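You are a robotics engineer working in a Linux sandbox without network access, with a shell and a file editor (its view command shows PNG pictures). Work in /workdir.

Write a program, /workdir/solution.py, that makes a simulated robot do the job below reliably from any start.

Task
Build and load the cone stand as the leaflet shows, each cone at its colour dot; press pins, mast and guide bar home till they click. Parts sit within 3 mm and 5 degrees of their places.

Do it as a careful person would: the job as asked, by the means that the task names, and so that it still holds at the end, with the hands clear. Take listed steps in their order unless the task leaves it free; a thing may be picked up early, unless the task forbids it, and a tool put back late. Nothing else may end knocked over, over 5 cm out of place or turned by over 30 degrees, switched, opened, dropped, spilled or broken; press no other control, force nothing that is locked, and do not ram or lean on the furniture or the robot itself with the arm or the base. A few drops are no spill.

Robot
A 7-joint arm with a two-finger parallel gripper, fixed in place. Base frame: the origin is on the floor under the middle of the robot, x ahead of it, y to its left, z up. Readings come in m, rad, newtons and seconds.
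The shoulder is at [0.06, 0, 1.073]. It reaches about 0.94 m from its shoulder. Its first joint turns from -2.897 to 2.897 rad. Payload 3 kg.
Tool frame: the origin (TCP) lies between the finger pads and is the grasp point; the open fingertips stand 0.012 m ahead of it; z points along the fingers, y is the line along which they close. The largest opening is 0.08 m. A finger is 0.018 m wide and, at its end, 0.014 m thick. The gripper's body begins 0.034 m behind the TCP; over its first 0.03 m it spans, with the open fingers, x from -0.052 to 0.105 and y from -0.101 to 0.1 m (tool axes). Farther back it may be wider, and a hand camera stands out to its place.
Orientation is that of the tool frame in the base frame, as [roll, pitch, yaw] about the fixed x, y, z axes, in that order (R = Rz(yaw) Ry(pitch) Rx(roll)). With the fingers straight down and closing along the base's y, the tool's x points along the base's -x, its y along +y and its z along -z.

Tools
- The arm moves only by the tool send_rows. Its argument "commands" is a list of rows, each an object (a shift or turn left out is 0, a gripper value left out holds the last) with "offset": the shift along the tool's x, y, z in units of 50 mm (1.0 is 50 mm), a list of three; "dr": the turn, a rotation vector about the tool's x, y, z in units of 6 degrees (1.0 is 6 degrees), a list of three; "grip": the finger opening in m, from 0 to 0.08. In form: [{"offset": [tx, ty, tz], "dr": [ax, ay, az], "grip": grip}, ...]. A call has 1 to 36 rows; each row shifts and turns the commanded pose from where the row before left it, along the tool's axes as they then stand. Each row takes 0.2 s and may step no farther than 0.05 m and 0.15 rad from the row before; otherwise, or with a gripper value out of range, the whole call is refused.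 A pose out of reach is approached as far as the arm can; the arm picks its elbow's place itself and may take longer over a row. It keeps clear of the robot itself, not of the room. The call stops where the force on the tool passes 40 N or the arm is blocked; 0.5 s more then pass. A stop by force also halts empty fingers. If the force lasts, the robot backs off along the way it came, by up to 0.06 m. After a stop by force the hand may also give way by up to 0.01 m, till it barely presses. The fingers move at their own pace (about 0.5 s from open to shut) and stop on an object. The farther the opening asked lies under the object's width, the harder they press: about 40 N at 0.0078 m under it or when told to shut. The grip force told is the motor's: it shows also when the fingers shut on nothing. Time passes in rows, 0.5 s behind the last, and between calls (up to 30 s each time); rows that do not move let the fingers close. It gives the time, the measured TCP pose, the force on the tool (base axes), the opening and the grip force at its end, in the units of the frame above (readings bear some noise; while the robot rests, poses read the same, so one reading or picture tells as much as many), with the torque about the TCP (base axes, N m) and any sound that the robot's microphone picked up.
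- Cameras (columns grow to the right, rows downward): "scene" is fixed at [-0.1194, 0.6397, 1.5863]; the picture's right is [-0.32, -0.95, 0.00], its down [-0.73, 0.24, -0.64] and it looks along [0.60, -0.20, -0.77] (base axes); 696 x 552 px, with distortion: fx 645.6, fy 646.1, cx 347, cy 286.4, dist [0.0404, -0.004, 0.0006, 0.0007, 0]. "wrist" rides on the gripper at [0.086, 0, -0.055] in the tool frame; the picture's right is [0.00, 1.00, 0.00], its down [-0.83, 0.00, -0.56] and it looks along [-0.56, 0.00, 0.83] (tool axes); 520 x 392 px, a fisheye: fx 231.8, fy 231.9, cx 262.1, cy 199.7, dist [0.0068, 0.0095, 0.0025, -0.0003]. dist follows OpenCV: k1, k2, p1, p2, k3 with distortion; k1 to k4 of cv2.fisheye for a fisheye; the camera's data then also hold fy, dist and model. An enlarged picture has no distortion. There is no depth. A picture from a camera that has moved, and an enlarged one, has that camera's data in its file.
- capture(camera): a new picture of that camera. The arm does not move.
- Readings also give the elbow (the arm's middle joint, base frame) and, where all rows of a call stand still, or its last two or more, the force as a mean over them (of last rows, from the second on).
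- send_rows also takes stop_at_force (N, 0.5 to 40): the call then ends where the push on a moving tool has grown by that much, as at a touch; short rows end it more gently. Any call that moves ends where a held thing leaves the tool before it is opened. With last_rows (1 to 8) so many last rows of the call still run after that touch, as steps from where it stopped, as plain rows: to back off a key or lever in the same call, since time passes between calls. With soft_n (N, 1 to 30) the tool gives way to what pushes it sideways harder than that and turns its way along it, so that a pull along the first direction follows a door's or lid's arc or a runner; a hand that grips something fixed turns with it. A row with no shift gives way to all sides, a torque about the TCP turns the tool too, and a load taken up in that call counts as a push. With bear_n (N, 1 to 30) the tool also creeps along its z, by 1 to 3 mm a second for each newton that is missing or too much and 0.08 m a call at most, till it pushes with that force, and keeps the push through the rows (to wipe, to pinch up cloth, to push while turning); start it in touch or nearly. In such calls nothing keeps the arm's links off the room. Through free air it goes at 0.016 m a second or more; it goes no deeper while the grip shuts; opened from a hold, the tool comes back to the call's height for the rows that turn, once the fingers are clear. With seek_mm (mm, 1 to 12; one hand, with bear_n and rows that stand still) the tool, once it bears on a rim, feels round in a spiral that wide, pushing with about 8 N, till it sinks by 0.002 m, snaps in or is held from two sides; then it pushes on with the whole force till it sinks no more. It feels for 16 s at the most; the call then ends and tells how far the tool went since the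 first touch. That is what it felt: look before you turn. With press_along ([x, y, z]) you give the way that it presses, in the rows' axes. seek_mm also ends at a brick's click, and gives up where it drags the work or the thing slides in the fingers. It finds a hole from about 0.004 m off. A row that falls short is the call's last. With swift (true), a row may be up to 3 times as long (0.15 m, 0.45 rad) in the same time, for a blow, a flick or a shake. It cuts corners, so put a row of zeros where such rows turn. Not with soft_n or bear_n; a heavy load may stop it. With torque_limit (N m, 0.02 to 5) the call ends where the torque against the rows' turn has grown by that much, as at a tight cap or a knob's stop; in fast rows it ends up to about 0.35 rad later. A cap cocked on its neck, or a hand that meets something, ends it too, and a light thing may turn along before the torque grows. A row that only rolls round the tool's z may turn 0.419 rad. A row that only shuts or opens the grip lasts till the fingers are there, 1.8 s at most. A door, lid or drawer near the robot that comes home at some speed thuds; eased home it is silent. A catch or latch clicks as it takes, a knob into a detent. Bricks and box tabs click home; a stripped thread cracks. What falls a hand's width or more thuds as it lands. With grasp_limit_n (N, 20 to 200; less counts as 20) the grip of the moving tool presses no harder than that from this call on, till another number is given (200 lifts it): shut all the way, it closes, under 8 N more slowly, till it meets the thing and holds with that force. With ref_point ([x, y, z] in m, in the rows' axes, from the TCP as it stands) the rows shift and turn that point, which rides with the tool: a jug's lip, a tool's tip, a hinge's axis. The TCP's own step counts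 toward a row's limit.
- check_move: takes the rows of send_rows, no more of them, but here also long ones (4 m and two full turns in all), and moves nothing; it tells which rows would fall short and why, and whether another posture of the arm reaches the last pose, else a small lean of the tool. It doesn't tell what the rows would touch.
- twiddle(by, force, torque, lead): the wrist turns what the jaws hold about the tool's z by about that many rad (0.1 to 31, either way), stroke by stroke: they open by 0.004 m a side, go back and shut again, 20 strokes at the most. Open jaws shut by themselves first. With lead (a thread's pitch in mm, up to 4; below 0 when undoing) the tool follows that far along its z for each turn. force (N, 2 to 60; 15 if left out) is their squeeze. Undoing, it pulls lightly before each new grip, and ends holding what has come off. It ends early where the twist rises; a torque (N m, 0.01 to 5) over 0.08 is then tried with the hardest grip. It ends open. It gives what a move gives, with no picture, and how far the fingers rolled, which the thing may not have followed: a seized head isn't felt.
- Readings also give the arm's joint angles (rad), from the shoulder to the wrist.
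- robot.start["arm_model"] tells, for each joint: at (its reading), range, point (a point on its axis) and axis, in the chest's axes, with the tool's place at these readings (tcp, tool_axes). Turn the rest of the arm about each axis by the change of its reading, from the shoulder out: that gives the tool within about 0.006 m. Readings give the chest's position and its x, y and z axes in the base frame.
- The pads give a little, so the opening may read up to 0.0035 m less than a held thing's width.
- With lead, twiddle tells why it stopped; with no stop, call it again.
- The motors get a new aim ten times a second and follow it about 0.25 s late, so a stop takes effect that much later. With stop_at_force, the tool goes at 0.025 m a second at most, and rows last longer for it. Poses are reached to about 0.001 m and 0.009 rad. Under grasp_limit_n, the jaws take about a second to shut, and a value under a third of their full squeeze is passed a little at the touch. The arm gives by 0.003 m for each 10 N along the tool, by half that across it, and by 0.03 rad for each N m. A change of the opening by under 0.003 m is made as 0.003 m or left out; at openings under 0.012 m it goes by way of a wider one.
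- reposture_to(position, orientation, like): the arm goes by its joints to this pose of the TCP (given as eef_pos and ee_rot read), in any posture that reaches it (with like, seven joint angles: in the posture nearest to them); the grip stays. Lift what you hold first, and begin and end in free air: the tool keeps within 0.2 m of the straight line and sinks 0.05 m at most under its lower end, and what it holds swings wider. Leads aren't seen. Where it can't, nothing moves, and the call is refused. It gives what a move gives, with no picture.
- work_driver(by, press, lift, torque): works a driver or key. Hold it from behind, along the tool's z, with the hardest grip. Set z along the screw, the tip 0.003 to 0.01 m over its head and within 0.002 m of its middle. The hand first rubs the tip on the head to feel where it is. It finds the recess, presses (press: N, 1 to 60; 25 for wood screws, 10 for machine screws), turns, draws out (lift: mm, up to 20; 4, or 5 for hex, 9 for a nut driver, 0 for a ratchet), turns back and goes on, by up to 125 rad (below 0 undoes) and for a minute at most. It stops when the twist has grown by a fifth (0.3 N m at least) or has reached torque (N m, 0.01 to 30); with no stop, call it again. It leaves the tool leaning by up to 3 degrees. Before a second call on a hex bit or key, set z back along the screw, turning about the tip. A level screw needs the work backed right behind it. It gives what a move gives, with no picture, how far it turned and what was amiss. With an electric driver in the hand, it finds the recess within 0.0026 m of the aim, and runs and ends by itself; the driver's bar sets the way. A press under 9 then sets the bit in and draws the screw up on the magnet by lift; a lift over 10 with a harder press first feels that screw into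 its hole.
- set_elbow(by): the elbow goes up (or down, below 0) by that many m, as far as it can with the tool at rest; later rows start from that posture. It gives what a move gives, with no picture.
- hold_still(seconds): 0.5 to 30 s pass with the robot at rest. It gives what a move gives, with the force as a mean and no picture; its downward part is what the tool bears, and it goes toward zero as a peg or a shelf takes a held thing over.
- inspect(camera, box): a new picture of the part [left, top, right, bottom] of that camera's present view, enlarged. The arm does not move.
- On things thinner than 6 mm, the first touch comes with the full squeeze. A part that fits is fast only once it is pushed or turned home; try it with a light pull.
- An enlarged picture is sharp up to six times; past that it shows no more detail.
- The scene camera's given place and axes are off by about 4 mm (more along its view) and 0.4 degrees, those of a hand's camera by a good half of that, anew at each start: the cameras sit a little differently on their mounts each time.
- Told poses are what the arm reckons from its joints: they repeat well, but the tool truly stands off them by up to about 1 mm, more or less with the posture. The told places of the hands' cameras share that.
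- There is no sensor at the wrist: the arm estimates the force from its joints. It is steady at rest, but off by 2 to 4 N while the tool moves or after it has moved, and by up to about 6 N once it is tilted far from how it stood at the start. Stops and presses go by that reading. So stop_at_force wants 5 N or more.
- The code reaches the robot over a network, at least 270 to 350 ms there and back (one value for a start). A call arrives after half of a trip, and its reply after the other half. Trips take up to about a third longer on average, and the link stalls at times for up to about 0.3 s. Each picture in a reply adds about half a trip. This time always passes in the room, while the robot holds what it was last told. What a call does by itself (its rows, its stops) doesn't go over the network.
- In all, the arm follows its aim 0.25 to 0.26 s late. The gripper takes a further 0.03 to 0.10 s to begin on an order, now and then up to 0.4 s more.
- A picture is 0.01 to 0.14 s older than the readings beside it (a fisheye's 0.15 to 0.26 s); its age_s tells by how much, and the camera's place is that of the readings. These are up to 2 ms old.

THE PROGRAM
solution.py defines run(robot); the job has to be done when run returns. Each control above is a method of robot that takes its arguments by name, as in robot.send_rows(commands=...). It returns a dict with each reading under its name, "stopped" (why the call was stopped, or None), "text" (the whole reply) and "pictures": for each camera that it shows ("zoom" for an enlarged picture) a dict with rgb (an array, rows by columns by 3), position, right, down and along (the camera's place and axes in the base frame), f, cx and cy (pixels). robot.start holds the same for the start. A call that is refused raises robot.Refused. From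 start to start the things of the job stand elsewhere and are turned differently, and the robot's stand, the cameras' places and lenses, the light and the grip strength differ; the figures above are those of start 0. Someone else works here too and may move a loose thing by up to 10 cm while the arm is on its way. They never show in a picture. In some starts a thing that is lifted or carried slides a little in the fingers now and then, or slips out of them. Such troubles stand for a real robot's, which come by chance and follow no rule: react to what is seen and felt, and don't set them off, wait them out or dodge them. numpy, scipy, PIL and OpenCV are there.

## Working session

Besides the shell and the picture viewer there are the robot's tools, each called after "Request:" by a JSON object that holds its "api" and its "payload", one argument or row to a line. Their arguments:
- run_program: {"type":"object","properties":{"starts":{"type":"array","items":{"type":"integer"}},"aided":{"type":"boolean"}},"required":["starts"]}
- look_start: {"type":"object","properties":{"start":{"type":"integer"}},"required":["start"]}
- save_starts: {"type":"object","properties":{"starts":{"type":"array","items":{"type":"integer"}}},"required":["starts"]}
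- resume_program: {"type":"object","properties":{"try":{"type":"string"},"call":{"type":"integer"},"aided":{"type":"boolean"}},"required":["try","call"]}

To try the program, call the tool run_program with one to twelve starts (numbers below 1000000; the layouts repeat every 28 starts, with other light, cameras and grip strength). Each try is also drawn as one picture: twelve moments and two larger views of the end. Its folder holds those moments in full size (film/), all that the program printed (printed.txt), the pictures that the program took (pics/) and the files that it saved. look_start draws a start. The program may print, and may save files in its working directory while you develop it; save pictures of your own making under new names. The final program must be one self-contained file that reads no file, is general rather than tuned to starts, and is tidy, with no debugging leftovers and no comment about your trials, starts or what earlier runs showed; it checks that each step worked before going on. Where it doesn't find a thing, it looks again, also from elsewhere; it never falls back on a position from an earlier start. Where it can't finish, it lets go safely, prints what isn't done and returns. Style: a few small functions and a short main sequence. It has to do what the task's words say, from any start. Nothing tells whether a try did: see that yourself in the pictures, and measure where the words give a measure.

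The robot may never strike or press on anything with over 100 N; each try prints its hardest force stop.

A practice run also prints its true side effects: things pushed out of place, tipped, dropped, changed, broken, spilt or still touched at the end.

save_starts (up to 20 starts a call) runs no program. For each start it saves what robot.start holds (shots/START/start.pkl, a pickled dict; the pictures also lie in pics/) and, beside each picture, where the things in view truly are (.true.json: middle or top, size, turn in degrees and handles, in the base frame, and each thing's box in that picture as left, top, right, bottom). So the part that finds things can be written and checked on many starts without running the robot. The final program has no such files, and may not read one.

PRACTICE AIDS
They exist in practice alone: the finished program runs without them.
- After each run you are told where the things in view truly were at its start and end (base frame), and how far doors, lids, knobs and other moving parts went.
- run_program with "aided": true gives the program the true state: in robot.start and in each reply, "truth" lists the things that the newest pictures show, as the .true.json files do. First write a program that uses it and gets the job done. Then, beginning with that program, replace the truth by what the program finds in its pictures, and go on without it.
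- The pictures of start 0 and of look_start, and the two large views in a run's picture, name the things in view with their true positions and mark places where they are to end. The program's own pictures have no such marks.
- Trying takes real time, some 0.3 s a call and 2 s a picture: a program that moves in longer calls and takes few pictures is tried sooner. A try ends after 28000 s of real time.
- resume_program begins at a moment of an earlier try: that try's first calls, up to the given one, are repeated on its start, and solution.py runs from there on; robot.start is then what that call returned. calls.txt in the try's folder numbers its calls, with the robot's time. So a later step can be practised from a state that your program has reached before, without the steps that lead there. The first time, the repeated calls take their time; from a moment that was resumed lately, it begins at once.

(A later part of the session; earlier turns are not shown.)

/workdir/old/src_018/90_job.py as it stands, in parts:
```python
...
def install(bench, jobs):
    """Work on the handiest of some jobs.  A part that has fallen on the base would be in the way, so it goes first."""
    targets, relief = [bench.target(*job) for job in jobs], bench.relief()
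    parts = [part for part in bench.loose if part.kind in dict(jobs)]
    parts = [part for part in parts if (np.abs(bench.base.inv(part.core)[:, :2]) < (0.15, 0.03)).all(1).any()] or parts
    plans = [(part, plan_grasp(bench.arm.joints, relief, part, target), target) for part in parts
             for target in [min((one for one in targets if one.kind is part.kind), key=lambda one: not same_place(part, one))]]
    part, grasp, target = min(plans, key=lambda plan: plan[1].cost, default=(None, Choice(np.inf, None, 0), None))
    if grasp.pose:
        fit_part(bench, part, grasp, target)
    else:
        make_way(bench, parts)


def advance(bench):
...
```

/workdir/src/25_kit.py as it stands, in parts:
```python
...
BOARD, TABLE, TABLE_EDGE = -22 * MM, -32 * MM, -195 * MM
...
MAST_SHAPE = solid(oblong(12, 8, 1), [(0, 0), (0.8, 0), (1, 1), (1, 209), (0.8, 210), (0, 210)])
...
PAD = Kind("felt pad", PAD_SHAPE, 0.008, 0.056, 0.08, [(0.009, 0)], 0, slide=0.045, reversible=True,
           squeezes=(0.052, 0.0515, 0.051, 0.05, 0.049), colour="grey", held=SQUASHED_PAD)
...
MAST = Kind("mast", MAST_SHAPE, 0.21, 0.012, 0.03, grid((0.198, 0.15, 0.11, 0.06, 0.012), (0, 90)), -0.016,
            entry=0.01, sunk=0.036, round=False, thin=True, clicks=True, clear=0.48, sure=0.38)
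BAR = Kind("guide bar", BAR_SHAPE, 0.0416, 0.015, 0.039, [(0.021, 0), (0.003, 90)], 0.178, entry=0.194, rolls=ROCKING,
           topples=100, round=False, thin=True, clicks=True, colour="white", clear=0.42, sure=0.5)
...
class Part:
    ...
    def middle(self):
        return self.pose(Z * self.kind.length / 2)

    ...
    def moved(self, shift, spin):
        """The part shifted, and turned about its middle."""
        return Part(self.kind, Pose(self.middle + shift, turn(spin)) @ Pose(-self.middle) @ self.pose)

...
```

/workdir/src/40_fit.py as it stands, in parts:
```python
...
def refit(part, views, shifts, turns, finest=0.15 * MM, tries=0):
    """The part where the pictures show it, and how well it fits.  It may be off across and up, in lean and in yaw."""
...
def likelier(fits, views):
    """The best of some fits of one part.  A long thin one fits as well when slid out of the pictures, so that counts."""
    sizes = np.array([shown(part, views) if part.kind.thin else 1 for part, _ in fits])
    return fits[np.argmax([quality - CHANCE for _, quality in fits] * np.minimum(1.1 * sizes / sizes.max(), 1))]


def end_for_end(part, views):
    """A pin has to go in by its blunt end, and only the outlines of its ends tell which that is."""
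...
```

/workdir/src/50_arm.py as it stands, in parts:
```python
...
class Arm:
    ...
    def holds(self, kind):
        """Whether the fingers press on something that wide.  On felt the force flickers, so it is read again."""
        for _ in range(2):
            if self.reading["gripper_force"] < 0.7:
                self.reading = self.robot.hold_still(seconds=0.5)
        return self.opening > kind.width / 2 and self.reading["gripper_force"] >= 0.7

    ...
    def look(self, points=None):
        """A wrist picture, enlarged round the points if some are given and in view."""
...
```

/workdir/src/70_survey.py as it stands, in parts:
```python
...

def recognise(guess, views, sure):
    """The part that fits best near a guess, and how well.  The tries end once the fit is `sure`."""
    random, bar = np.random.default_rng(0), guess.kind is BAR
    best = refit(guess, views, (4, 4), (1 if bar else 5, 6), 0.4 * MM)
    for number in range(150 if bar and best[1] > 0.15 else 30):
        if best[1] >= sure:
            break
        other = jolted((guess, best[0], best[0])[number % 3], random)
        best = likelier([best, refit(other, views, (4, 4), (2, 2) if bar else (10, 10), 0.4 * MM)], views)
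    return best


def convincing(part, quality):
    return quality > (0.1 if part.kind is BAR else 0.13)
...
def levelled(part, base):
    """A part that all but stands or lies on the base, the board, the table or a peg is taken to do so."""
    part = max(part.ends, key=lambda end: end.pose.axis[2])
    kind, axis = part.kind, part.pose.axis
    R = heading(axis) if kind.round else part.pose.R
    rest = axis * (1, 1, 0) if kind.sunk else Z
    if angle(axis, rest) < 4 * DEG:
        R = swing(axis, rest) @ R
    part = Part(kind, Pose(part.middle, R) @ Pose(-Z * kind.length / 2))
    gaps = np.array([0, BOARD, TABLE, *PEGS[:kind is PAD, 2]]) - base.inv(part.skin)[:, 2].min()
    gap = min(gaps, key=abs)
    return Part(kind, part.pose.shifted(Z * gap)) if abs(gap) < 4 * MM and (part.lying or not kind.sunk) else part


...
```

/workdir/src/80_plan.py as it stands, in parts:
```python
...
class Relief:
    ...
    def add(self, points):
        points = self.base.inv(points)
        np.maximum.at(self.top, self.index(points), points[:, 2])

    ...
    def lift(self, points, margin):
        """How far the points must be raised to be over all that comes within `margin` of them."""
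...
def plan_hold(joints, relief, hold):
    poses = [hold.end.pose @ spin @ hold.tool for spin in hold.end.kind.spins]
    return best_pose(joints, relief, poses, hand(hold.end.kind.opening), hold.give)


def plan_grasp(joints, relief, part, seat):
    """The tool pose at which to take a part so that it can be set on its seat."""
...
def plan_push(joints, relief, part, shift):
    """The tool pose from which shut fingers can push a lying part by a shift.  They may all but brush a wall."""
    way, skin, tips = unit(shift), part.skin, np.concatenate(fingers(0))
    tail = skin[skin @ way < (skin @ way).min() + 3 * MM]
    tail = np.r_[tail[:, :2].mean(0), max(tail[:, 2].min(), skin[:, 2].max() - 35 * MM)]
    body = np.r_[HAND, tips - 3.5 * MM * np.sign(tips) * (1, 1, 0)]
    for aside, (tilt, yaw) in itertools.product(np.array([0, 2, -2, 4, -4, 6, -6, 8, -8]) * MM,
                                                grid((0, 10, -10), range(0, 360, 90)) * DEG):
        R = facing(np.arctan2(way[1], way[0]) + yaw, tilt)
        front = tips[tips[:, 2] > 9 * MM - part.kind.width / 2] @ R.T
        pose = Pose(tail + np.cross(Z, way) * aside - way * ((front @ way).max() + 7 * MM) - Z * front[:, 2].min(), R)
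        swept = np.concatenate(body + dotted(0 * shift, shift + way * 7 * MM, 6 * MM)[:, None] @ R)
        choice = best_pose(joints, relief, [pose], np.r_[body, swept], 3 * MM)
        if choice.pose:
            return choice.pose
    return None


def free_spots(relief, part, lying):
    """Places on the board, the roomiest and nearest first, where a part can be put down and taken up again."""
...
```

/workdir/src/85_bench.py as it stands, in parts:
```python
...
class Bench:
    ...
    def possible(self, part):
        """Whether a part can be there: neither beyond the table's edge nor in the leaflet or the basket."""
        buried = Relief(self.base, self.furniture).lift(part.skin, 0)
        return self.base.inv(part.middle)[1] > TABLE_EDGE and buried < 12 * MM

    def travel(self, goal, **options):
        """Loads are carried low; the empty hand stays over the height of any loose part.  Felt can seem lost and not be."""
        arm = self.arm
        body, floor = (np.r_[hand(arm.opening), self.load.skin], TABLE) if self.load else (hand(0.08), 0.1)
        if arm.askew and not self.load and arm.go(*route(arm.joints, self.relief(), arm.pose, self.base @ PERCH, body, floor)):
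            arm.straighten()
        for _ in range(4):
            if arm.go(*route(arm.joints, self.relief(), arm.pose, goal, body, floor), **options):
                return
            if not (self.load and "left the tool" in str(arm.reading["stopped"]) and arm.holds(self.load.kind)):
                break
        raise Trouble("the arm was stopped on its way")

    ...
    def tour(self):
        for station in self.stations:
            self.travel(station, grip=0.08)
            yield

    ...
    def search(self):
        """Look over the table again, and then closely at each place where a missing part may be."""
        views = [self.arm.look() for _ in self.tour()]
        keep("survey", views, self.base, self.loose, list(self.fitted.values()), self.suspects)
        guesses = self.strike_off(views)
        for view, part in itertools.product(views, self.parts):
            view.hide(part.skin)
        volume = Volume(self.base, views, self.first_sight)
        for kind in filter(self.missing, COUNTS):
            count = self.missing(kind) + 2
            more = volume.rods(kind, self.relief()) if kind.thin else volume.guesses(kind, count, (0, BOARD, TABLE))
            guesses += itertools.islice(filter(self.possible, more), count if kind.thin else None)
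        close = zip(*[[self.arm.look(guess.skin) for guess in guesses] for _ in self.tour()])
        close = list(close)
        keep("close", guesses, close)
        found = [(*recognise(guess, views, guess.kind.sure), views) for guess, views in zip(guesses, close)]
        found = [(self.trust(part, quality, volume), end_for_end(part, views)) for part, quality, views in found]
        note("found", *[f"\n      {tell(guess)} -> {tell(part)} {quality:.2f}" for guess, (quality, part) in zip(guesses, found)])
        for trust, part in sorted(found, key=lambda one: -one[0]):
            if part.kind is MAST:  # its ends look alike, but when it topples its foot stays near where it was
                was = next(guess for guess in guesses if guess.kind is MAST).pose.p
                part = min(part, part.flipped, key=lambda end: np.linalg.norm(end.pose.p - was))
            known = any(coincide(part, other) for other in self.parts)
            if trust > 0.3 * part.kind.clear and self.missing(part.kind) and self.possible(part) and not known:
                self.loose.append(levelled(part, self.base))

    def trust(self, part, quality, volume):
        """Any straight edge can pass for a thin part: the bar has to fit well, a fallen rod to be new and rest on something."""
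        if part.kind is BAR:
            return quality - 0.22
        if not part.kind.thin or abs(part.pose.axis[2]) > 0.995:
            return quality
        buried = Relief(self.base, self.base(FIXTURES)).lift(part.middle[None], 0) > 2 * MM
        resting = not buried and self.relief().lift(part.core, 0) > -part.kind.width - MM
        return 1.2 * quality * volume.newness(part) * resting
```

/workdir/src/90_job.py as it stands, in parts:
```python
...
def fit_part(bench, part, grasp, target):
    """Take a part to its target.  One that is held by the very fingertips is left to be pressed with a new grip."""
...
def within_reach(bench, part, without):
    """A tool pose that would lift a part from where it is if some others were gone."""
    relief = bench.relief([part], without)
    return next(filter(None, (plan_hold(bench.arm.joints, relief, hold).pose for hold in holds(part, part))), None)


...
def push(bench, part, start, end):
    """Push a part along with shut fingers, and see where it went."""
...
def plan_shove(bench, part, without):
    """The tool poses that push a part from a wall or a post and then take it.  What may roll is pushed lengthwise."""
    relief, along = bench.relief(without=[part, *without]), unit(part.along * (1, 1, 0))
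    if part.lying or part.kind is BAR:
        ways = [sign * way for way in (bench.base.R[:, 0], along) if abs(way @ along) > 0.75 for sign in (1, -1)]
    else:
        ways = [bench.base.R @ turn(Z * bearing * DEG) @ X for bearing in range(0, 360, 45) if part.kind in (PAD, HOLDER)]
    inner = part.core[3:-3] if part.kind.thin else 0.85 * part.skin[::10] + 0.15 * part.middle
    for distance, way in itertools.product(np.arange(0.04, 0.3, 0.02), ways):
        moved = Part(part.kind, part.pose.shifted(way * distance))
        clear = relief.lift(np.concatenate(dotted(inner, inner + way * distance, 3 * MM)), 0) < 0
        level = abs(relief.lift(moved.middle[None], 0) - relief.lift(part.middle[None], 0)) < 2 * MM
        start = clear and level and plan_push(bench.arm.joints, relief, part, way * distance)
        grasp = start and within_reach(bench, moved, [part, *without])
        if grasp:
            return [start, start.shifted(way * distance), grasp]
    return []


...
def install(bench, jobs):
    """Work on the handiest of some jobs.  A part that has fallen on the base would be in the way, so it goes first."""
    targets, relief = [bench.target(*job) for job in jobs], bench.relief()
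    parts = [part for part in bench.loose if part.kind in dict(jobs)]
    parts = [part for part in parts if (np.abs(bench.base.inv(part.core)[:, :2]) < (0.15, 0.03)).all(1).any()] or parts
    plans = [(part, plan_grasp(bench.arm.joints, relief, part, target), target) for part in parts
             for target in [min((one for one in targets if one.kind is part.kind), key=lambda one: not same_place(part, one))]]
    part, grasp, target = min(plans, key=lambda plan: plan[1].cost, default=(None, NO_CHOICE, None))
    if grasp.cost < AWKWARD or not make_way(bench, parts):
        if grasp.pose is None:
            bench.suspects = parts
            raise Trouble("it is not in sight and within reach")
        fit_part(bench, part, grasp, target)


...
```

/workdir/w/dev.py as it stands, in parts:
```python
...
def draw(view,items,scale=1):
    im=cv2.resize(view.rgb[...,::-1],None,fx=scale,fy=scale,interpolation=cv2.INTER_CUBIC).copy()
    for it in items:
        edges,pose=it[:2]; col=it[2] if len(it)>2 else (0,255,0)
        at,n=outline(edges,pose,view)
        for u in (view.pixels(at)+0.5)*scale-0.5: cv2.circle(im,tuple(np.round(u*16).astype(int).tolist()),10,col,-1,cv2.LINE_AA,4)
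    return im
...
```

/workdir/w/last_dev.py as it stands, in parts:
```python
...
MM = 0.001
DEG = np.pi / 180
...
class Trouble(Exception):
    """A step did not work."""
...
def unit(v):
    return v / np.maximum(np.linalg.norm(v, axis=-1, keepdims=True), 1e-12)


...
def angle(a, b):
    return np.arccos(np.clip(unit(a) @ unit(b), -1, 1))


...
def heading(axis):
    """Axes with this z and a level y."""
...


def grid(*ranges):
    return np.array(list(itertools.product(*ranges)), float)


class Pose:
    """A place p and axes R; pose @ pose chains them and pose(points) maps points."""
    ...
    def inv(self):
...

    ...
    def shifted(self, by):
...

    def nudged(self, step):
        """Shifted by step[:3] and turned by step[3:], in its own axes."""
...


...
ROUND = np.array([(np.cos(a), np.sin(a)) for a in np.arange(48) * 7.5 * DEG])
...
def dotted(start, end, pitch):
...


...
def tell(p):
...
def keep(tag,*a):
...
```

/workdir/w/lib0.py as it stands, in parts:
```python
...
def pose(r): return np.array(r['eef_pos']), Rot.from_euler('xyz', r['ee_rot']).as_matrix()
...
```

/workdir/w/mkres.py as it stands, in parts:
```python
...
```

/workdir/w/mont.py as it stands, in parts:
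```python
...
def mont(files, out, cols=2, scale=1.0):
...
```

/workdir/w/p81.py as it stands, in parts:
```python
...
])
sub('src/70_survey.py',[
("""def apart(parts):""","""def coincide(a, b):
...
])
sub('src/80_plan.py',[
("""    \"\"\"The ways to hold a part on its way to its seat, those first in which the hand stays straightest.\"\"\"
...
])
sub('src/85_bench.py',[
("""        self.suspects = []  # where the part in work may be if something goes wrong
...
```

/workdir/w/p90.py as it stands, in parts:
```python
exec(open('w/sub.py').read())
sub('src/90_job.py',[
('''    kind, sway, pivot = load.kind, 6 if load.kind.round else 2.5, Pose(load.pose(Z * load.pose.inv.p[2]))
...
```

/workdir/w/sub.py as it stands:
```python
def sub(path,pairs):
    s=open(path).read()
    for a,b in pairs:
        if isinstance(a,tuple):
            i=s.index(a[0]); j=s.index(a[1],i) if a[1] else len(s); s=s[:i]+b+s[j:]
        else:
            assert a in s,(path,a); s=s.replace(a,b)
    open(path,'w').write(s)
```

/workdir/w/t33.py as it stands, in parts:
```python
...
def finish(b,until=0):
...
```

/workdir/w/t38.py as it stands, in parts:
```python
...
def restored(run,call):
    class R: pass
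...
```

```bash
cd /workdir && dmesg 2>&1 | tail -8 | cut -c1-200; for d in runs/057_*; do echo "$d $(stat -c %y $d/notes.txt | cut -c12-19) $(stat -c %w $d/notes.txt | cut -c12-19) $(tail -1 $d/notes.txt | cut -c1-80) | $(ls $d | tr '\n' ' ')"; done; ls -la --time-style=full-iso w/d_*.txt | cut -c30-; cat runs/057_start254/printed.txt | tail -5
```

```text
bash: line 392: dmesg: command not found
runs/057_start254 06:10:00 05:56:02 [328] TROUBLE the arm was stopped on its way | log.pkl notes.txt pics printed.txt solution.py 
runs/057_start255 06:09:43 05:56:00 [326] TROUBLE the arm was stopped on its way | log.pkl notes.txt pics printed.txt solution.py 
runs/057_start256 05:56:56 05:56:22 [24] TROUBLE the arm was stopped on its way | calls.txt film film.png log.pkl notes.txt pics printed.txt solution.py 
runs/057_start257 06:33:19 05:56:02  | calls.txt film film.png log.pkl notes.txt pics printed.txt solution.py 
runs/057_start258 06:10:05 05:56:02 [342] TROUBLE the arm was stopped on its way | log.pkl notes.txt pics printed.txt solution.py 
runs/057_start259 06:42:52 05:56:22 [722] check q 0.54 [-0.4 -0.4 -1.2] [ 0.3  1.  57.3] | calls.txt film film.png log.pkl notes.txt pics printed.txt solution.py 
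runs/057_start260 06:09:45 05:56:15 [321] TROUBLE the arm was stopped on its way | log.pkl notes.txt pics printed.txt solution.py 
runs/057_start261 06:40:54 05:56:21  | calls.txt film film.png log.pkl notes.txt pics printed.txt solution.py 
runs/057_start262 06:10:19 05:56:45 [316] TROUBLE the arm was stopped on its way | log.pkl notes.txt pics printed.txt solution.py 
runs/057_start263 06:08:53 05:56:39 [294] TROUBLE the arm was stopped on its way | log.pkl notes.txt pics printed.txt solution.py 
runs/057_start264 06:37:41 05:56:40  | calls.txt film film.png log.pkl notes.txt pics printed.txt solution.py 
runs/057_start265 06:50:17 05:56:41 [734] check q 0.46 [ 0.4 -0.2 -0.4] [-0.3 -0.  57.3] | calls.txt film film.png log.pkl notes.txt pics printed.txt solution.py 
 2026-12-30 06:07:01.046110053 +0000 w/d_bar.txt
 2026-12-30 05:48:46.646076215 +0000 w/d_cone.txt
 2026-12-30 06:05:30.610107256 +0000 w/d_holder.txt
 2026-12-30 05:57:48.658092973 +0000 w/d_mast.txt
 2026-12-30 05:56:30.882090569 +0000 w/d_pad.txt
 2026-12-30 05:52:49.674083729 +0000 w/d_pin.txt
```

```bash
cd /workdir && sed -n '/^\[439\] PICK/,/^\[666\]/p' runs/057_start261/notes.txt | cut -c1-200; echo; sed -n '/^\[304\] PICK/,/^\[546\]/p' runs/057_start264/notes.txt | cut -c1-200
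```

```text
[439] PICK mast(166,128,83|0^-175) cost 0.61 rise 0 0 0
[442] pick q 0.61 [-1.   1.2 -0.3] 0.786
[445] grip 0.0079 39.8 [-0.7 -0.2 -0.7]
[445]   INJECT 9 of 31
[446]   STOPPED injected
[446] TROUBLE the arm was stopped on its way
[500] found 
      mast(166,128,83|0^-175) -> mast(186,152,100|14^1) 0.00 
      mast(-0,58,89|0^-180) -> mast(10,31,65|11^-25) 0.17 
      mast(195,28,-19|93^132) -> mast(202,26,-19|90^131) 0.46 
      mast(226,-107,-18|90^1) -> mast(219,-98,-19|89^0) 0.42 
      mast(207,30,-13|92^131) -> mast(202,26,-19|90^131) 0.47
[500] TROUBLE it is not in sight and within reach
[546] found 
      mast(202,26,-16|90^-49) -> mast(203,26,-18|90^-49) 0.46 
      mast(201,21,-16|93^130) -> mast(203,25,-19|90^131) 0.47 
      mast(236,-107,-18|91^0) -> mast(217,-98,-18|90^0) 0.42 
      mast(55,-34,-10|93^180) -> mast(52,-45,-4|89^-179) 0.00
[546] PICK guid(239,-91,-1|0^0) cost 0.09 rise 0 0 0
[549] doubt q 0.56
[553] pick q 0.50 [ 0.4  0.4 -0.6] 0.1446
[556] grip 0.0154 40.5 [-0.2  0.3  0.1]
[559] hand q 0.45 0.45 [-0.3 -0.1 -0.1] [-0.3 -0.3 -0.1] [ 0.5 -0.2  0.3] 0.0154 39.8
[566] check q 0.38 [ 0.4 -1.  -0.7] [-0.3  0.1 57.3]
[566] PUSH mast(203,25,-16|90^-49) [ 171.  -195.8    0. ] [120.3 119.8  -7.1] -139 10
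[572]     settle 0.65 [ 0.4 -0.1 -0. ]
[574] pushed [296.  -81.6  -6.7] None
[626] found 
      mast(203,25,-16|90^-49) -> mast(200,58,-5|107^-47) 0.05 
      mast(374,-170,-16|90^-49) -> mast(373,-178,-24|99^-47) 0.35 
      mast(378,-183,-27|92^-52) -> mast(373,-178,-24|99^-47) 0.36 
      mast(3,-34,-11|91^0) -> mast(4,-42,-6|89^-0) 0.00 
      mast(632,-82,-24|94^-79) -> mast(615,-78,-30|91^-87) 0.05
[626] TROUBLE it is not in sight and within reach
[666] found 

[304] PICK hold(103,-65,-6|98^32) cost 11.44 rise 12 -137 37
[306] pick q 0.55 [ 0.6  0.1 -0.4] 1.3553
[309] grip 0.0364 39.7 [ 0.   0.1 -0.3]
[313] hand q 0.21 0.22 [1.  0.8 0.6] [ 0.   0.7 12.7] [ 1.3 66.9  0.9] 0.0361 40.1
[317] hand q 0.22 0.25 [ 0.1 -1.5 -6.3] [ 0.1 -1.4 -6.2] [-0.7  0.5  0. ] 0.0361 39.5
[324] check q 0.12 [-2.3 -0.9 -1.9] [57.2  0.5  3. ]
[324] TROUBLE it is not where it was put
[368] found 
      hold(103,-65,-6|98^32) -> hold(99,-61,-4|114^-90) 0.27 
      hold(240,-90,-4|90^0) -> hold(240,-99,-2|179^130) 0.64 
      hold(240,-105,-2|0^0) -> hold(241,-99,-2|179^86) 0.65 
      hold(235,-100,-5|90^-170) -> hold(240,-99,-5|177^-168) 0.52
[368] PICK hold(241,-99,-2|179^86) cost 6.96 rise 0 131 40
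[370] pick q 0.58 [-0.3 -0.3 -0.4] 0.4699
[373] grip 0.0358 40.1 [ 0.2 -0.1  0. ]
[375] hand q 0.51 0.51 [-0.6  0.2  2.5] [-2.1  0.3  3.9] [ 0.6 10.  -0.2] 0.0358 40.0
[377] hand q 0.53 0.53 [ 0.  -0.3 -0. ] [ 0.  -0.5 -0. ] [-1.6 -0.1 -0. ] 0.0358 40.2
[384] check q 0.47 [-2.   0.1 -1.4] [ -0.8 -57.3  -0.2]
[384] PICK hold(238,-90,-4|90^-91) cost 5.45 rise 0 89 30
[386] pick q 0.66 [-0.   1.1 -2.9] 7.8963
[389] grip 0.0308 40.1 [ 0.5 -0.8  1.6]
[389]   INJECT 7 of 35
[390]   STOPPED injected
[390]   HEARD thud
[390] TROUBLE the arm was stopped on its way
[391]   HEARD thud
[424] found 
      hold(238,-90,-4|90^-91) -> hold(245,-93,-8|64^-84) 0.03 
      hold(117,0,28|1^177) -> hold(110,-13,19|41^-162) 0.19
[424] PICK hold(110,-13,19|41^-162) cost 3.15 rise 8 -174 23
[426] doubt q 0.08
[429] pick q 0.10 [ 9.5  1.  -2.9] 1.7436
[429] TROUBLE it is no longer where it was
[461] found 
      hold(110,-13,19|41^-162) -> hold(107,-27,16|57^90) 0.22 
      hold(117,0,28|1^177) -> hold(105,-11,23|53^80) 0.21
[461] PICK hold(107,-27,16|57^90) cost 2.46 rise 11 98 26
[463] pick q 0.58 [ 1.  -0.9 -0.2] 6.4824
[466] TROUBLE the fingers shut on nothing
[500] found 
      hold(107,-27,16|57^90) -> hold(103,-24,11|59^90) 0.27 
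      hold(210,-60,-4|90^0) -> hold(211,-69,-7|107^-34) 0.02
[500] PICK hold(103,-24,11|59^90) cost 10.55 rise 13 -89 41
[502] doubt q 0.07
[505] pick q 0.07 [0.5 0.2 5.9] 2.3794
[505] TROUBLE it is no longer where it was
[546] found 
```

View /workdir/runs/057_start261/film.png

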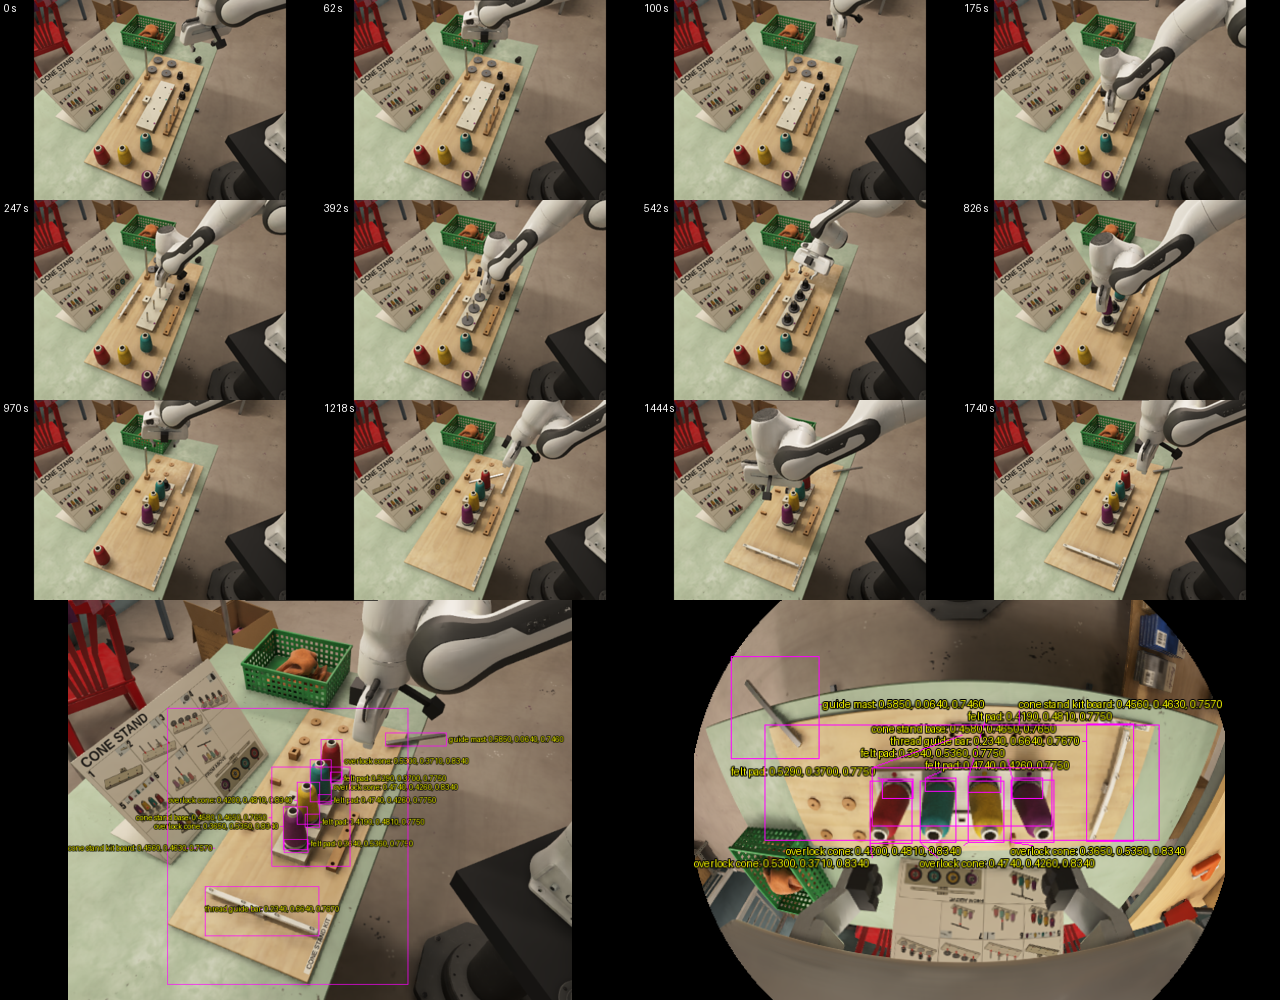

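```bash
cd /workdir && cat > w/t102.py <<'E'
import sys; sys.argv=sys.argv[:1]
exec(open('w/t38.py').read())
run='057_start261'
for call in (500,546,566,626):
    b=restored(run,call)
    for p in b.loose:
        if p.kind is MAST: print(call,tell(p),'x axis up',np.arcsin(p.pose.R[2,0])/DEG,'y axis up',np.arcsin(p.pose.R[2,1])/DEG)
ims=[]
for t,n,gs,close in log(run,['close']):
    if n==546:
        g,vs=gs[0],close[0]
        p,q=recognise(g,vs,.9); print(tell(p),q,np.arcsin(p.pose.R[2,0])/DEG)
        flat=Part(MAST,Pose(p.middle,heading(p.pose.axis))@Pose(-Z*.105))
        for roll in range(0,180,15):
            g2=flat.moved(0*Z,flat.along*roll*DEG); p2,q2=refit(g2,vs,(2,2),(1,1),0.3*MM,4)
            print(roll,tell(p2),round(q2,3),'x up',round(np.arcsin(p2.pose.R[2,0])/DEG),b.base.inv(p2.middle)*1e3)
        ims=[draw(v,[(MAST_SHAPE,p.pose)]) for v in vs]
mont(ims,'w/a.png',3,0.8)
E
python3 w/t102.py
```

```text
500 mast(202,26,-16|90^-49) x axis up -70.52591596597702 y axis up 19.47408403402297
546 mast(203,25,-16|90^-49) x axis up -71.33091060624696 y axis up 18.669089393753023
566 mast(203,25,-16|90^-49) x axis up -71.33091060624696 y axis up 18.669089393753023
mast(202,26,-18|90^-49) 0.5316982789641009 -0.32893608896277426
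0 mast(204,27,-20|90^-49) 0.309 x up -88 [203.8366  26.832  -20.1039]
15 mast(203,26,-18|90^-49) 0.342 x up -69 [202.6797  25.6315 -17.9865]
30 mast(203,26,-18|90^-49) 0.347 x up -65 [202.786   25.656  -17.6269]
45 mast(201,24,-21|90^-49) 0.355 x up -39 [200.5644  24.482  -21.4712]
60 mast(202,25,-21|90^-49) 0.401 x up -24 [201.7995  25.1187 -20.5796]
75 mast(202,26,-18|90^-49) 0.473 x up -1 [202.2121  25.807  -17.7813]
90 mast(202,26,-18|90^-49) 0.476 x up 1 [202.2598  25.9048 -17.7855]
105 mast(202,26,-18|90^-49) 0.477 x up 5 [202.4643  26.0731 -17.8995]
120 mast(204,26,-19|90^-49) 0.379 x up 20 [204.4307  25.6602 -19.2982]
135 mast(201,25,-17|90^-49) 0.293 x up 44 [201.2554  24.7242 -17.4805]
150 mast(203,26,-18|90^-49) 0.301 x up 59 [202.8059  25.5054 -18.0639]
165 mast(203,26,-19|90^-49) 0.301 x up 77 [203.1144  26.357  -19.139 ]
```

View /workdir/w/a.png

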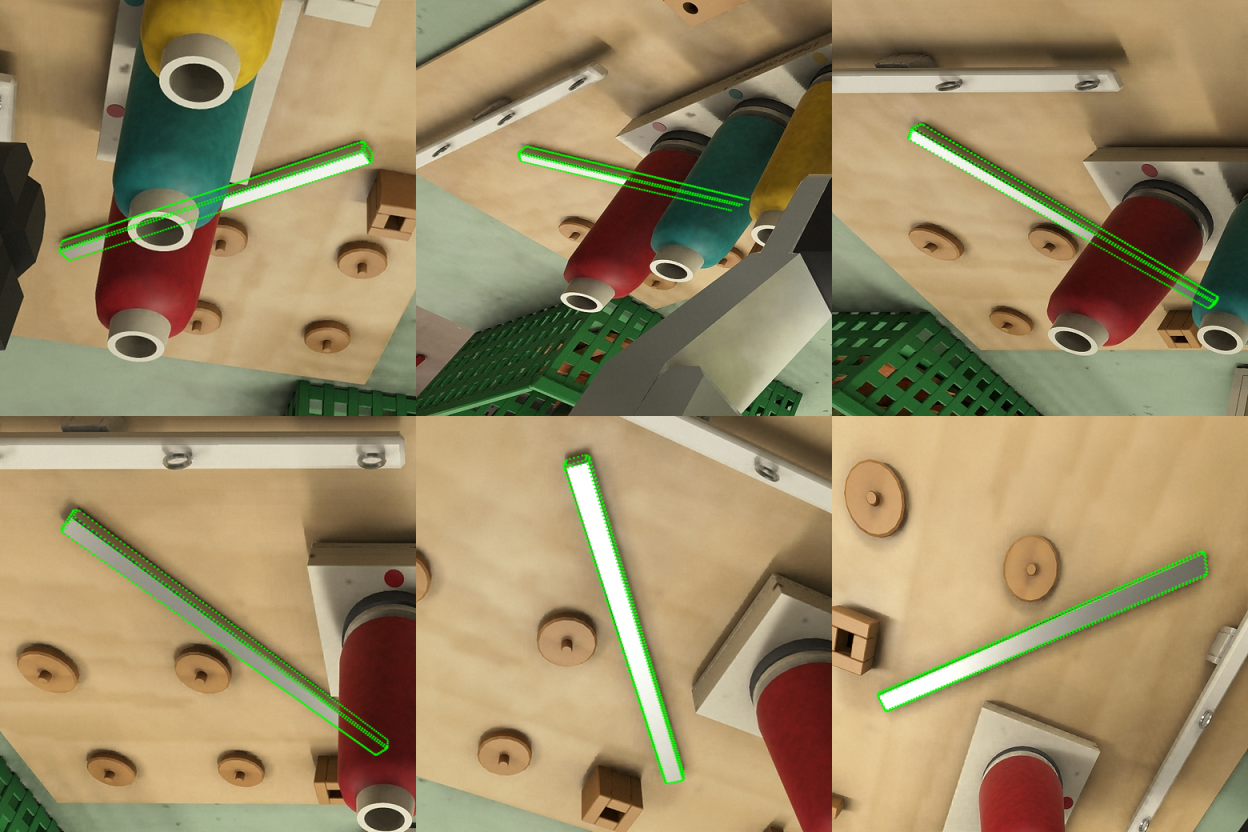

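```bash
cd /workdir && cat > w/p91.py <<'E'
exec(open('w/sub.py').read())
sub('src/70_survey.py',[
('''    """The part that fits best near a guess, and how well.  The tries end once the fit is `sure`."""''',
 '''    """The part that fits best near a guess, and how well.  The tries end once the fit is `sure`."""'''),
('''        best = likelier([best, refit(other, views, (4, 4), (2, 2) if bar else (10, 10), 0.4 * MM)], views)
    return best
''','''        best = likelier([best, refit(other, views, (4, 4), (2, 2) if bar else (10, 10), 0.4 * MM)], views)
    if guess.kind is MAST and not best[0].upright:
        best = likelier([refit(part, views, (2, 2), (1, 1), 0.4 * MM, 4) for part in on_faces(best[0])], views)
    return best
'''),
('''def recognise(guess, views, sure):''','''def on_faces(mast):
    """The fallen mast on its narrow and on its broad face."""
    level = Pose(mast.pose.p, heading(mast.pose.axis))
    return [Part(MAST, level.nudged(np.r_[0, 0, 0, Z * roll * DEG])) for roll in (0, 90)]


def recognise(guess, views, sure):'''),
('''    R = heading(axis) if kind.round else part.pose.R
''','''    R = heading(axis) if kind.round else part.pose.R
    if kind is MAST and part.lying:
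        R = max((one.pose.R for one in on_faces(part)), key=lambda other: abs(other[:, 0] @ R[:, 0]))
'''),
])
sub('src/85_bench.py',[
('buried < 12 * MM','buried < 20 * MM'),
('''        close = zip(*[[self.arm.look(guess.skin) for guess in guesses] for _ in self.tour()])
        close = list(close)
        keep("close", guesses, close)
        found = [(*recognise(guess, views, guess.kind.sure), views) for guess, views in zip(guesses, close)]
        found = [(self.trust(part, quality, volume), end_for_end(part, views)) for part, quality, views in found]
''','''        close = list(zip(*[[self.arm.look(guess.skin) for guess in guesses] for _ in self.tour()]))
        keep("close", guesses, close)
        found = [self.examine(guess, close.pop(0), volume) for guess in guesses]
'''),
('''    def trust(self, part, quality, volume):''','''    def examine(self, guess, views, volume):
        """How far to trust what close pictures show near a guess, and the part."""
        part, quality = recognise(guess, views, guess.kind.sure)
        return self.trust(part, quality, volume), end_for_end(part, views)

    def trust(self, part, quality, volume):'''),
])
sub('src/80_plan.py',[
('grid((0, 10, -10), range(0, 360, 90))','grid((0, 10, -10, 25, -25), range(0, 360, 90))'),
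])
sub('src/90_job.py',[
('''    for distance, way in itertools.product(np.arange(0.04, 0.3, 0.02), ways):
        moved = Part(part.kind, part.pose.shifted(way * distance))
        clear = relief.lift(np.concatenate(dotted(inner, inner + way * distance, 3 * MM)), 0) < 0
        level = abs(relief.lift(moved.middle[None], 0) - relief.lift(part.middle[None], 0)) < 2 * MM
        start = clear and level and plan_push(bench.arm.joints, relief, part, way * distance)
        grasp = start and within_reach(bench, moved, [part, *without])
        if grasp:
            return [start, start.shifted(way * distance), grasp]
    return []
''','''    for distance, (number, way) in itertools.product(np.arange(0.04, 0.3, 0.02), enumerate(ways)):
        moved = Part(part.kind, part.pose.shifted(way * distance))
        clear = number not in barred and relief.lift(np.concatenate(dotted(inner, inner + way * distance, 3 * MM)), 0) < 0
        level = abs(relief.lift(moved.middle[None], 0) - relief.lift(part.middle[None], 0)) < 2 * MM
        start = clear and level and bench.safe(moved) and plan_push(bench.arm.joints, relief, part, way * distance)
        if not start:
            barred.add(number)
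        elif grasp := within_reach(bench, moved, [part, *without]):
            return [start, start.shifted(way * distance), grasp]
    return []


def stir(bench, part):
    """With no plan left, push a part a little toward where there is most room; False if the fingers cannot get at it."""
    relief = bench.relief(without=[part])

    def crowding(shift):
        return sum(relief.lift((part.core + shift)[:, None], margin * MM).mean() for margin in (4, 14, 40, 80))

    for shift in sorted(0.035 * np.c_[ROUND[::4], np.zeros(12)] @ bench.base.R.T, key=crowding)[:7]:
        start = bench.safe(part.moved(shift, 0 * Z)) and plan_push(bench.arm.joints, relief, part, shift)
        if start:
            push(bench, part, start, start.shifted(shift))
            return True
    return False
'''),
('''    relief, along = bench.relief(without=[part, *without]), unit(part.along * (1, 1, 0))
''','''    relief, along, barred = bench.relief(without=[part, *without]), unit(part.along * (1, 1, 0)), set()
'''),
('''        if grasp.pose is None:
            bench.suspects = parts
            raise Trouble("it is not in sight and within reach")
        fit_part(bench, part, grasp, target)
''','''        if grasp.pose:
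            fit_part(bench, part, grasp, target)
        elif not any(stir(bench, part) for part in parts if not part.upright or part.kind is PAD):
            bench.suspects = parts
            raise Trouble("it is not in sight and within reach")
'''),
])
sub('src/85_bench.py',[
('''    def travel(self, goal, **options):''','''    def safe(self, part):
        """Whether a part is well back from the table's edge."""
        return self.base.inv(part.middle)[1] > TABLE_EDGE + 45 * MM

    def travel(self, goal, **options):'''),
])
E
python3 w/p91.py && python3 w/t101.py && cat > w/t103.py <<'E'
import sys; A=sys.argv[1:]; sys.argv=sys.argv[:1]
exec(open('w/t38.py').read())
for run,call in (('057_start261',500),('056_start234',459)):
    b=restored(run,call)
    if '261' in run:
        for t,n,gs,close in log(run,['close']):
            if n==500:
                for g,vs in zip(gs,close):
                    p,q=recognise(g,vs,g.kind.sure); print(tell(g),tell(p),round(q,2),np.arcsin(p.pose.R[2,0])/DEG)
                    if q>0.4 and abs(b.base.inv(p.middle)[1]-26)<5: m=p
        b.loose=[x for x in b.loose if x.kind is not MAST]+[levelled(m,b.base)]
    LOG.clear(); t0=time.time(); print(*map(tell,b.loose)); print(finish(b),'%.0fs'%(time.time()-t0),*['\n    '+l for l in LOG])
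E
python3 w/t103.py
```

```text
python                       now 11 MB  peak 11 MB
loaded                       now 104 MB  peak 107 MB
logs                         now 157 MB  peak 167 MB
volume                       now 318 MB  peak 351 MB
furniture                    now 321 MB  peak 351 MB
guesses                      now 341 MB  peak 351 MB
bar                          now 341 MB  peak 351 MB
1.346562385559082
volume2                      now 361 MB  peak 395 MB
['mast(261,-91,-17|90^0)', 'mast(235,-108,-23|92^-0)', 'mast(201,21,-16|87^-49)']
rods                         now 390 MB  peak 395 MB
['hold(-415,-195,20|0^-180)', 'hold(-385,-205,20|0^-180)', 'hold(-70,-205,-2|0^-180)', 'hold(-405,-200,17|90^170)', 'hold(-90,-200,-15|90^10)', 'hold(570,255,16|90^60)']
guesses                      now 390 MB  peak 395 MB
close                        now 390 MB  peak 395 MB
4 (520, 520, 3)
hold(413,-99,-15|45^64) [6, 6, 4, 7, 6, 7]
recognise                    now 449 MB  peak 448 MB
hold(-407,-197,17|125^90) [0, 7, 6, 0, 7, 6]
recognise                    now 524 MB  peak 524 MB
hold(432,-103,-15|101^-5) [6, 6, 4, 7, 6, 7]
recognise                    now 640 MB  peak 640 MB
hold(-432,-201,20|50^-91) [0, 6, 6, 0, 7, 6]
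recognise                    now 716 MB  peak 716 MB
mast(166,128,83|0^-175) mast(186,152,100|14^1) 0.17 -13.828461385520399
mast(-0,58,89|0^-180) mast(10,31,65|11^-25) 0.22 5.728544400522722
mast(195,28,-19|93^132) mast(202,26,-18|90^131) 0.53 -0.7436558610357141
mast(226,-107,-18|90^1) mast(217,-98,-18|90^0) 0.38 0.5629494474009777
mast(207,30,-13|92^131) mast(202,26,-18|90^131) 0.53 -0.7240979404482651Traceback (most recent call last):
  File "/workdir/w/t103.py", line 11, in <module>
    b.loose=[x for x in b.loose if x.kind is not MAST]+[levelled(m,b.base)]
                                                                 ^
NameError: name 'm' is not defined
```

```bash
cd /workdir && sed -i 's/\[1\]-26)<5/[1]*1e3-26)<5/' w/t103.py && python3 w/t103.py | tail -12; python3 w/t94.py; for a in "mast 11 30 6 13" "pad 11 30 5 6" "holder 11 30 7"; do timeout 250 python3 w/t34.py $a | cut -c1-600; done
```

```text
    push guid(513,-77,-8|71^-5) by [35. -0.  0.] yaw0 tilt0 
    push guid(548,-77,-8|71^-5) by [35.  0.  0.] yaw0 tilt0 
    push guid(583,-77,-8|71^-5) by [35.  0.  0.] yaw0 tilt0 
    push guid(618,-77,-8|71^-5) by [35. -0.  0.] yaw0 tilt0 
    push guid(653,-77,-8|71^-5) by [35. -0.  0.] yaw0 tilt0 
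    push guid(688,-77,-8|71^-5) by [35. -0.  0.] yaw0 tilt0 
    push guid(723,-77,-8|71^-5) by [35. -0.  0.] yaw0 tilt0 
    push guid(758,-77,-8|71^-5) by [35. -0.  0.] yaw0 tilt0 
    push guid(793,-77,-8|71^-5) by [35. -0.  0.] yaw0 tilt10 
    push guid(828,-77,-8|71^-5) by [35. -0.  0.] yaw0 tilt25 
    push guid(863,-77,-8|71^-5) by [35. -0.  0.] yaw0 tilt25 
    push guid(898,-77,-8|71^-5) by [30. 17.  0.] yaw30 tilt25
mast(67,169,-17|90^171) 0.7050428050601426 [170.5259 153.8438 -16.598 ] [-37.1646 184.9025 -16.7172]
LOOP 39s 
    push mast(67,169,-18|90^171) by [-35.  -0.   0.] yaw90 tilt0 
    push mast(32,169,-18|90^171) by [-18. -30.   0.] yaw60 tilt10 
    push mast(14,139,-18|90^171) by [-30. -18.   0.] yaw120 tilt0 
    push mast(-16,122,-18|90^171) by [-30.  17.   0.] yaw-120 tilt0 
    push mast(-46,139,-18|90^171) by [ 30. -18.   0.] yaw60 tilt0 
    push mast(-16,122,-18|90^171) by [-30.  17.   0.] yaw-120 tilt0 
    push mast(-46,139,-18|90^171) by [ 30. -18.   0.] yaw60 tilt0 
    push mast(-16,122,-18|90^171) by [-30.  17.   0.] yaw-120 tilt0 
    push mast(-46,139,-18|90^171) by [ 30. -18.   0.] yaw60 tilt0 
    push mast(-16,122,-18|90^171) by [-30.  17.   0.] yaw-120 tilt0 
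    push mast(-46,139,-18|90^171) by [ 30. -18.   0.] yaw60 tilt0 
    push mast(-16,122,-18|90^171) by [-30.  17.   0.] yaw-120 tilt0 
    push mast(-46,139,-18|90^171) by [ 30. -18.   0.] yaw60 tilt0 
    push mast(-16,122,-18|90^171) by [-30.  17.   0.] yaw-120 tilt0 
    push mast(-46,139,-18|90^171) by [ 30. -18.   0.] yaw60 tilt0 
    push mast(-16,122,-18|90^171) by [-30.  17.   0.] yaw-120 tilt0 
    push mast(-46,139,-18|90^171) by [ 30. -18.   0.] yaw60 tilt0 
    push mast(-16,122,-18|90^171) by [-30.  17.   0.] yaw-120 tilt0 
    push mast(-46,139,-18|90^171) by [ 30. -18.   0.] yaw60 tilt0 
    push mast(-16,122,-18|90^171) by [-30.  17.   0.] yaw-120 tilt0
mast(85,171,-17|90^168) 0.4853595399290958 [187.6794 148.8652 -17.2975] [-17.5823 193.2203 -16.7724]
ok 6s 
    push mast(85,171,-18|90^168) by [100.   0.   0.] yaw90 tilt10 
    mast(185,171,-18|90^168)->mast(-240,60,-18|90^-135) c5.0 yaw-12 tilt10 up11 | yaw45 tilt10 up0 
    mast(-240,60,-18|90^-135)->mast(0,58,89|0^0) c6.1 yaw-135 tilt50 up13 | yaw90 tilt40 up0
6 41 fitted 0 mast(45,105,-18|90^-164) ok 11s push mast(45,105,-18|90^-164) by [30. 18.  0.] yaw-60 tilt25 ; push mast(75,122,-18|90^-164) by [-35.   0.   0.] yaw90 tilt0 ; push mast(40,122,-18|90^-164) by [30. 18.  0.] yaw-60 tilt10 ; push mast(70,140,-18|90^-164) by [-35.   0.   0.] yaw90 tilt0 ; push mast(35,140,-18|90^-164) by [-35.   0.   0.] yaw90 tilt0 ; push mast(0,140,-18|90^-164) by [-77. -22.   0.] yaw106 tilt10 ; mast(-77,118,-18|90^-164)->mast(0,58,89|0^-0) c6.6 yaw-164 tilt50 up13 | yaw-90 tilt40 up0
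13 28 fitted 0 mast(161,153,-16|90^-179) FAIL mast it is not in sight and within  181s push mast(161,153,-16|90^-179) by [-0. 35.  0.] yaw-90 tilt0 ; push mast(161,188,-16|90^-179) by [35.  0.  0.] yaw90 tilt10 ; push mast(196,188,-16|90^-179) by [35.  0.  0.] yaw90 tilt10 ; push mast(231,188,-16|90^-179) by [35.  0.  0.] yaw90 tilt10 ; push mast(266,188,-16|90^-179) by [17. 30.  0.] yaw60 tilt10
mast 1 of 2
5 30 fitted 3 felt(87,32,4|0^45) LOOP 93s push felt(87,32,4|0^45) by [-35.   0.   0.] yaw90 tilt0 ; push felt(52,32,4|0^45) by [-35.   0.   0.] yaw90 tilt0 ; push felt(17,32,4|0^45) by [-35.   0.   0.] yaw90 tilt0 ; push felt(-18,32,4|0^45) by [35. -0.  0.] yaw90 tilt0 ; push felt(17,32,4|0^45) by [-35.   0.   0.] yaw90 tilt0 ; push felt(-18,32,4|0^45) by [35. -0.  0.] yaw90 tilt0 ; push felt(17,32,4|0^45) by [-35.   0.   0.] yaw90 tilt0 ; push felt(-18,32,4|0^45) by [35. -0.  0.] yaw90 tilt0 ; push felt(17,32,4|0^45) by [-35.   0.   0.] yaw90 tilt0 ; push felt(-18,32,4|0^45) by [35. -0.  0.] 
6 41 fitted 0 felt(79,-8,4|0^-134) ok 21s push felt(79,-8,4|0^-134) by [-0. 35.  0.] yaw90 tilt25 ; felt(79,27,4|0^-134)->felt(-117,0,4|0^0) c2.2 yaw166 tilt0 up5 | yaw120 tilt0 up26
pad 1 of 2
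7 30 fitted 0 hold(-72,26,16|98^-123) ok 17s push hold(-72,26,16|98^-123) by [ -0. -35.   0.] yaw-0 tilt0 ; push hold(-72,-9,16|98^-123) by [ 18. -30.   0.] yaw30 tilt10 ; hold(-55,-39,16|98^-123)->hold(-117,-0,28|0^0) c5.9 yaw-121 tilt55 up0 | yaw-90 tilt45 up0
holder 1 of 1
```

```bash
cd /workdir && python3 w/t103.py | sed -n 6,16p; cat > w/t104.py <<'E'
import sys; A=sys.argv[1:]; sys.argv=sys.argv[:1]
exec(open('w/t38.py').read())
b=restored('056_start234',459); p=b.loose[0]; print(tell(p),b.base.inv.R@p.pose.R)
for dx,dy in ((0,0),(.04,-.02),(.08,-.02)):
    q=Part(BAR,p.pose.shifted(b.base.R@np.array([dx,dy,0]))); b.loose=[q]
    w=within_reach(b,q,[]); print(tell(q),'lowest',b.base.inv(q.skin)[:,2].min(),'reach',w and (b.base.inv@w).p*1e3)
    rel=b.relief(); n=0
    for h in holds(q,q):
        c=plan_hold(b.arm.joints,rel,h)
        if c.pose: n+=1; print('   hold',round(h.cost,1),h.tool.p,round(c.cost,1),round(c.rise*1e3),round(angle(c.pose.axis,-Z)/DEG)) if n<4 else 0
    print(n,'holds')
    room=b.relief(without=[q])
    for lying in (False,True):
        sp=list(itertools.islice(free_spots(room,q,lying),6)); print([(tell(s),round(plan_grasp(b.arm.joints,rel,q,s).cost,1)) for s in sp])
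E
python3 w/t104.py
```

```text
guid(239,-91,-1|0^0) mast(202,26,-18|90^131)
ok 5s 
    mast(202,26,-18|90^131)->mast(-240,60,-18|90^-135) c4.7 yaw131 tilt10 up12 | yaw-135 tilt10 up0 
    mast(-240,60,-18|90^-135)->mast(-0,58,89|0^-180) c6.1 yaw-135 tilt50 up13 | yaw90 tilt40 up0
guid(238,-59,-8|71^-5)
LOOP 159s 
    push guid(238,-59,-8|71^-5) by [35. -0.  0.] yaw90 tilt25 
    push guid(273,-59,-8|71^-5) by [35. -0.  0.] yaw90 tilt25 
    push guid(308,-59,-8|71^-5) by [35. -0.  0.] yaw90 tilt25 
    push guid(343,-59,-8|71^-5) by [ 30. -18.   0.] yaw150 tilt0 
    push guid(373,-77,-8|71^-5) by [35. -0.  0.] yaw0 tilt0 
guid(238,-59,-8|71^-5) [[ 0.9947 -0.0243  0.1003]
 [-0.0866  0.332   0.9393]
 [-0.0561 -0.943   0.3281]]
guid(238,-59,-8|71^-5) lowest -0.02200000000000002 reach None
0 holds
[('guid(240,-90,-1|0^-0)', inf), ('guid(-270,0,-1|0^45)', inf), ('guid(-270,30,-1|0^45)', inf), ('guid(-270,-60,-1|0^135)', inf), ('guid(-300,0,-1|0^90)', inf), ('guid(-300,0,-1|0^45)', inf)]
[('guid(-210,0,-15|100^-90)', inf), ('guid(210,-90,-15|100^-0)', inf), ('guid(-240,0,-15|100^-90)', inf), ('guid(240,-90,-15|100^-0)', inf), ('guid(-270,0,-15|100^-90)', inf), ('guid(-300,0,-15|100^-90)', inf)]
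guid(278,-79,-8|71^-5) lowest -0.02200000000000002 reach None
0 holds
[('guid(240,-90,-1|0^-0)', inf), ('guid(-270,0,-1|0^45)', inf), ('guid(-270,30,-1|0^45)', inf), ('guid(-270,-60,-1|0^135)', inf), ('guid(-300,0,-1|0^90)', inf), ('guid(-300,0,-1|0^45)', inf)]
[('guid(-210,0,-15|100^-90)', inf), ('guid(210,-90,-15|100^-0)', inf), ('guid(-240,0,-15|100^-90)', inf), ('guid(240,-90,-15|100^-0)', inf), ('guid(-270,0,-15|100^-90)', inf), ('guid(-300,0,-15|100^-90)', inf)]
guid(318,-79,-8|71^-5) lowest -0.02200000000000002 reach None
0 holds
[('guid(240,-90,-1|0^-0)', inf), ('guid(-270,0,-1|0^45)', inf), ('guid(-270,30,-1|0^45)', inf), ('guid(-270,-60,-1|0^135)', inf), ('guid(-300,0,-1|0^90)', inf), ('guid(-300,0,-1|0^45)', inf)]
[('guid(-210,0,-15|100^-90)', inf), ('guid(210,-90,-15|100^-0)', inf), ('guid(-240,0,-15|100^-90)', inf), ('guid(240,-90,-15|100^-0)', inf), ('guid(-270,0,-15|100^-90)', inf), ('guid(-300,0,-15|100^-90)', inf)]
```

```bash
cd /workdir && python3 - <<'E'
exec(open('w/sub.py').read())
sub('src/90_job.py',[
('''    """With no plan left, push a part a little toward where there is most room; False if the fingers cannot get at it."""
    relief = bench.relief(without=[part])

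    def crowding(shift):
        return sum(relief.lift((part.core + shift)[:, None], margin * MM).mean() for margin in (4, 14, 40, 80))
''','''    """With no plan left, push a part a little, some way that has more room; False if the fingers cannot get at it."""
    relief, random = bench.relief(without=[part]), np.random.default_rng()

    def crowding(shift):
        heights = [relief.lift((part.core + shift)[:, None], margin * MM) for margin in (4, 14, 40, 80)]
        return np.mean(heights) + random.normal() * 2 * MM
'''),
])
E
python3 w/mkres.py 056_start234 459 'def _HOOK(b): pass'
```

```text
(no output)
```

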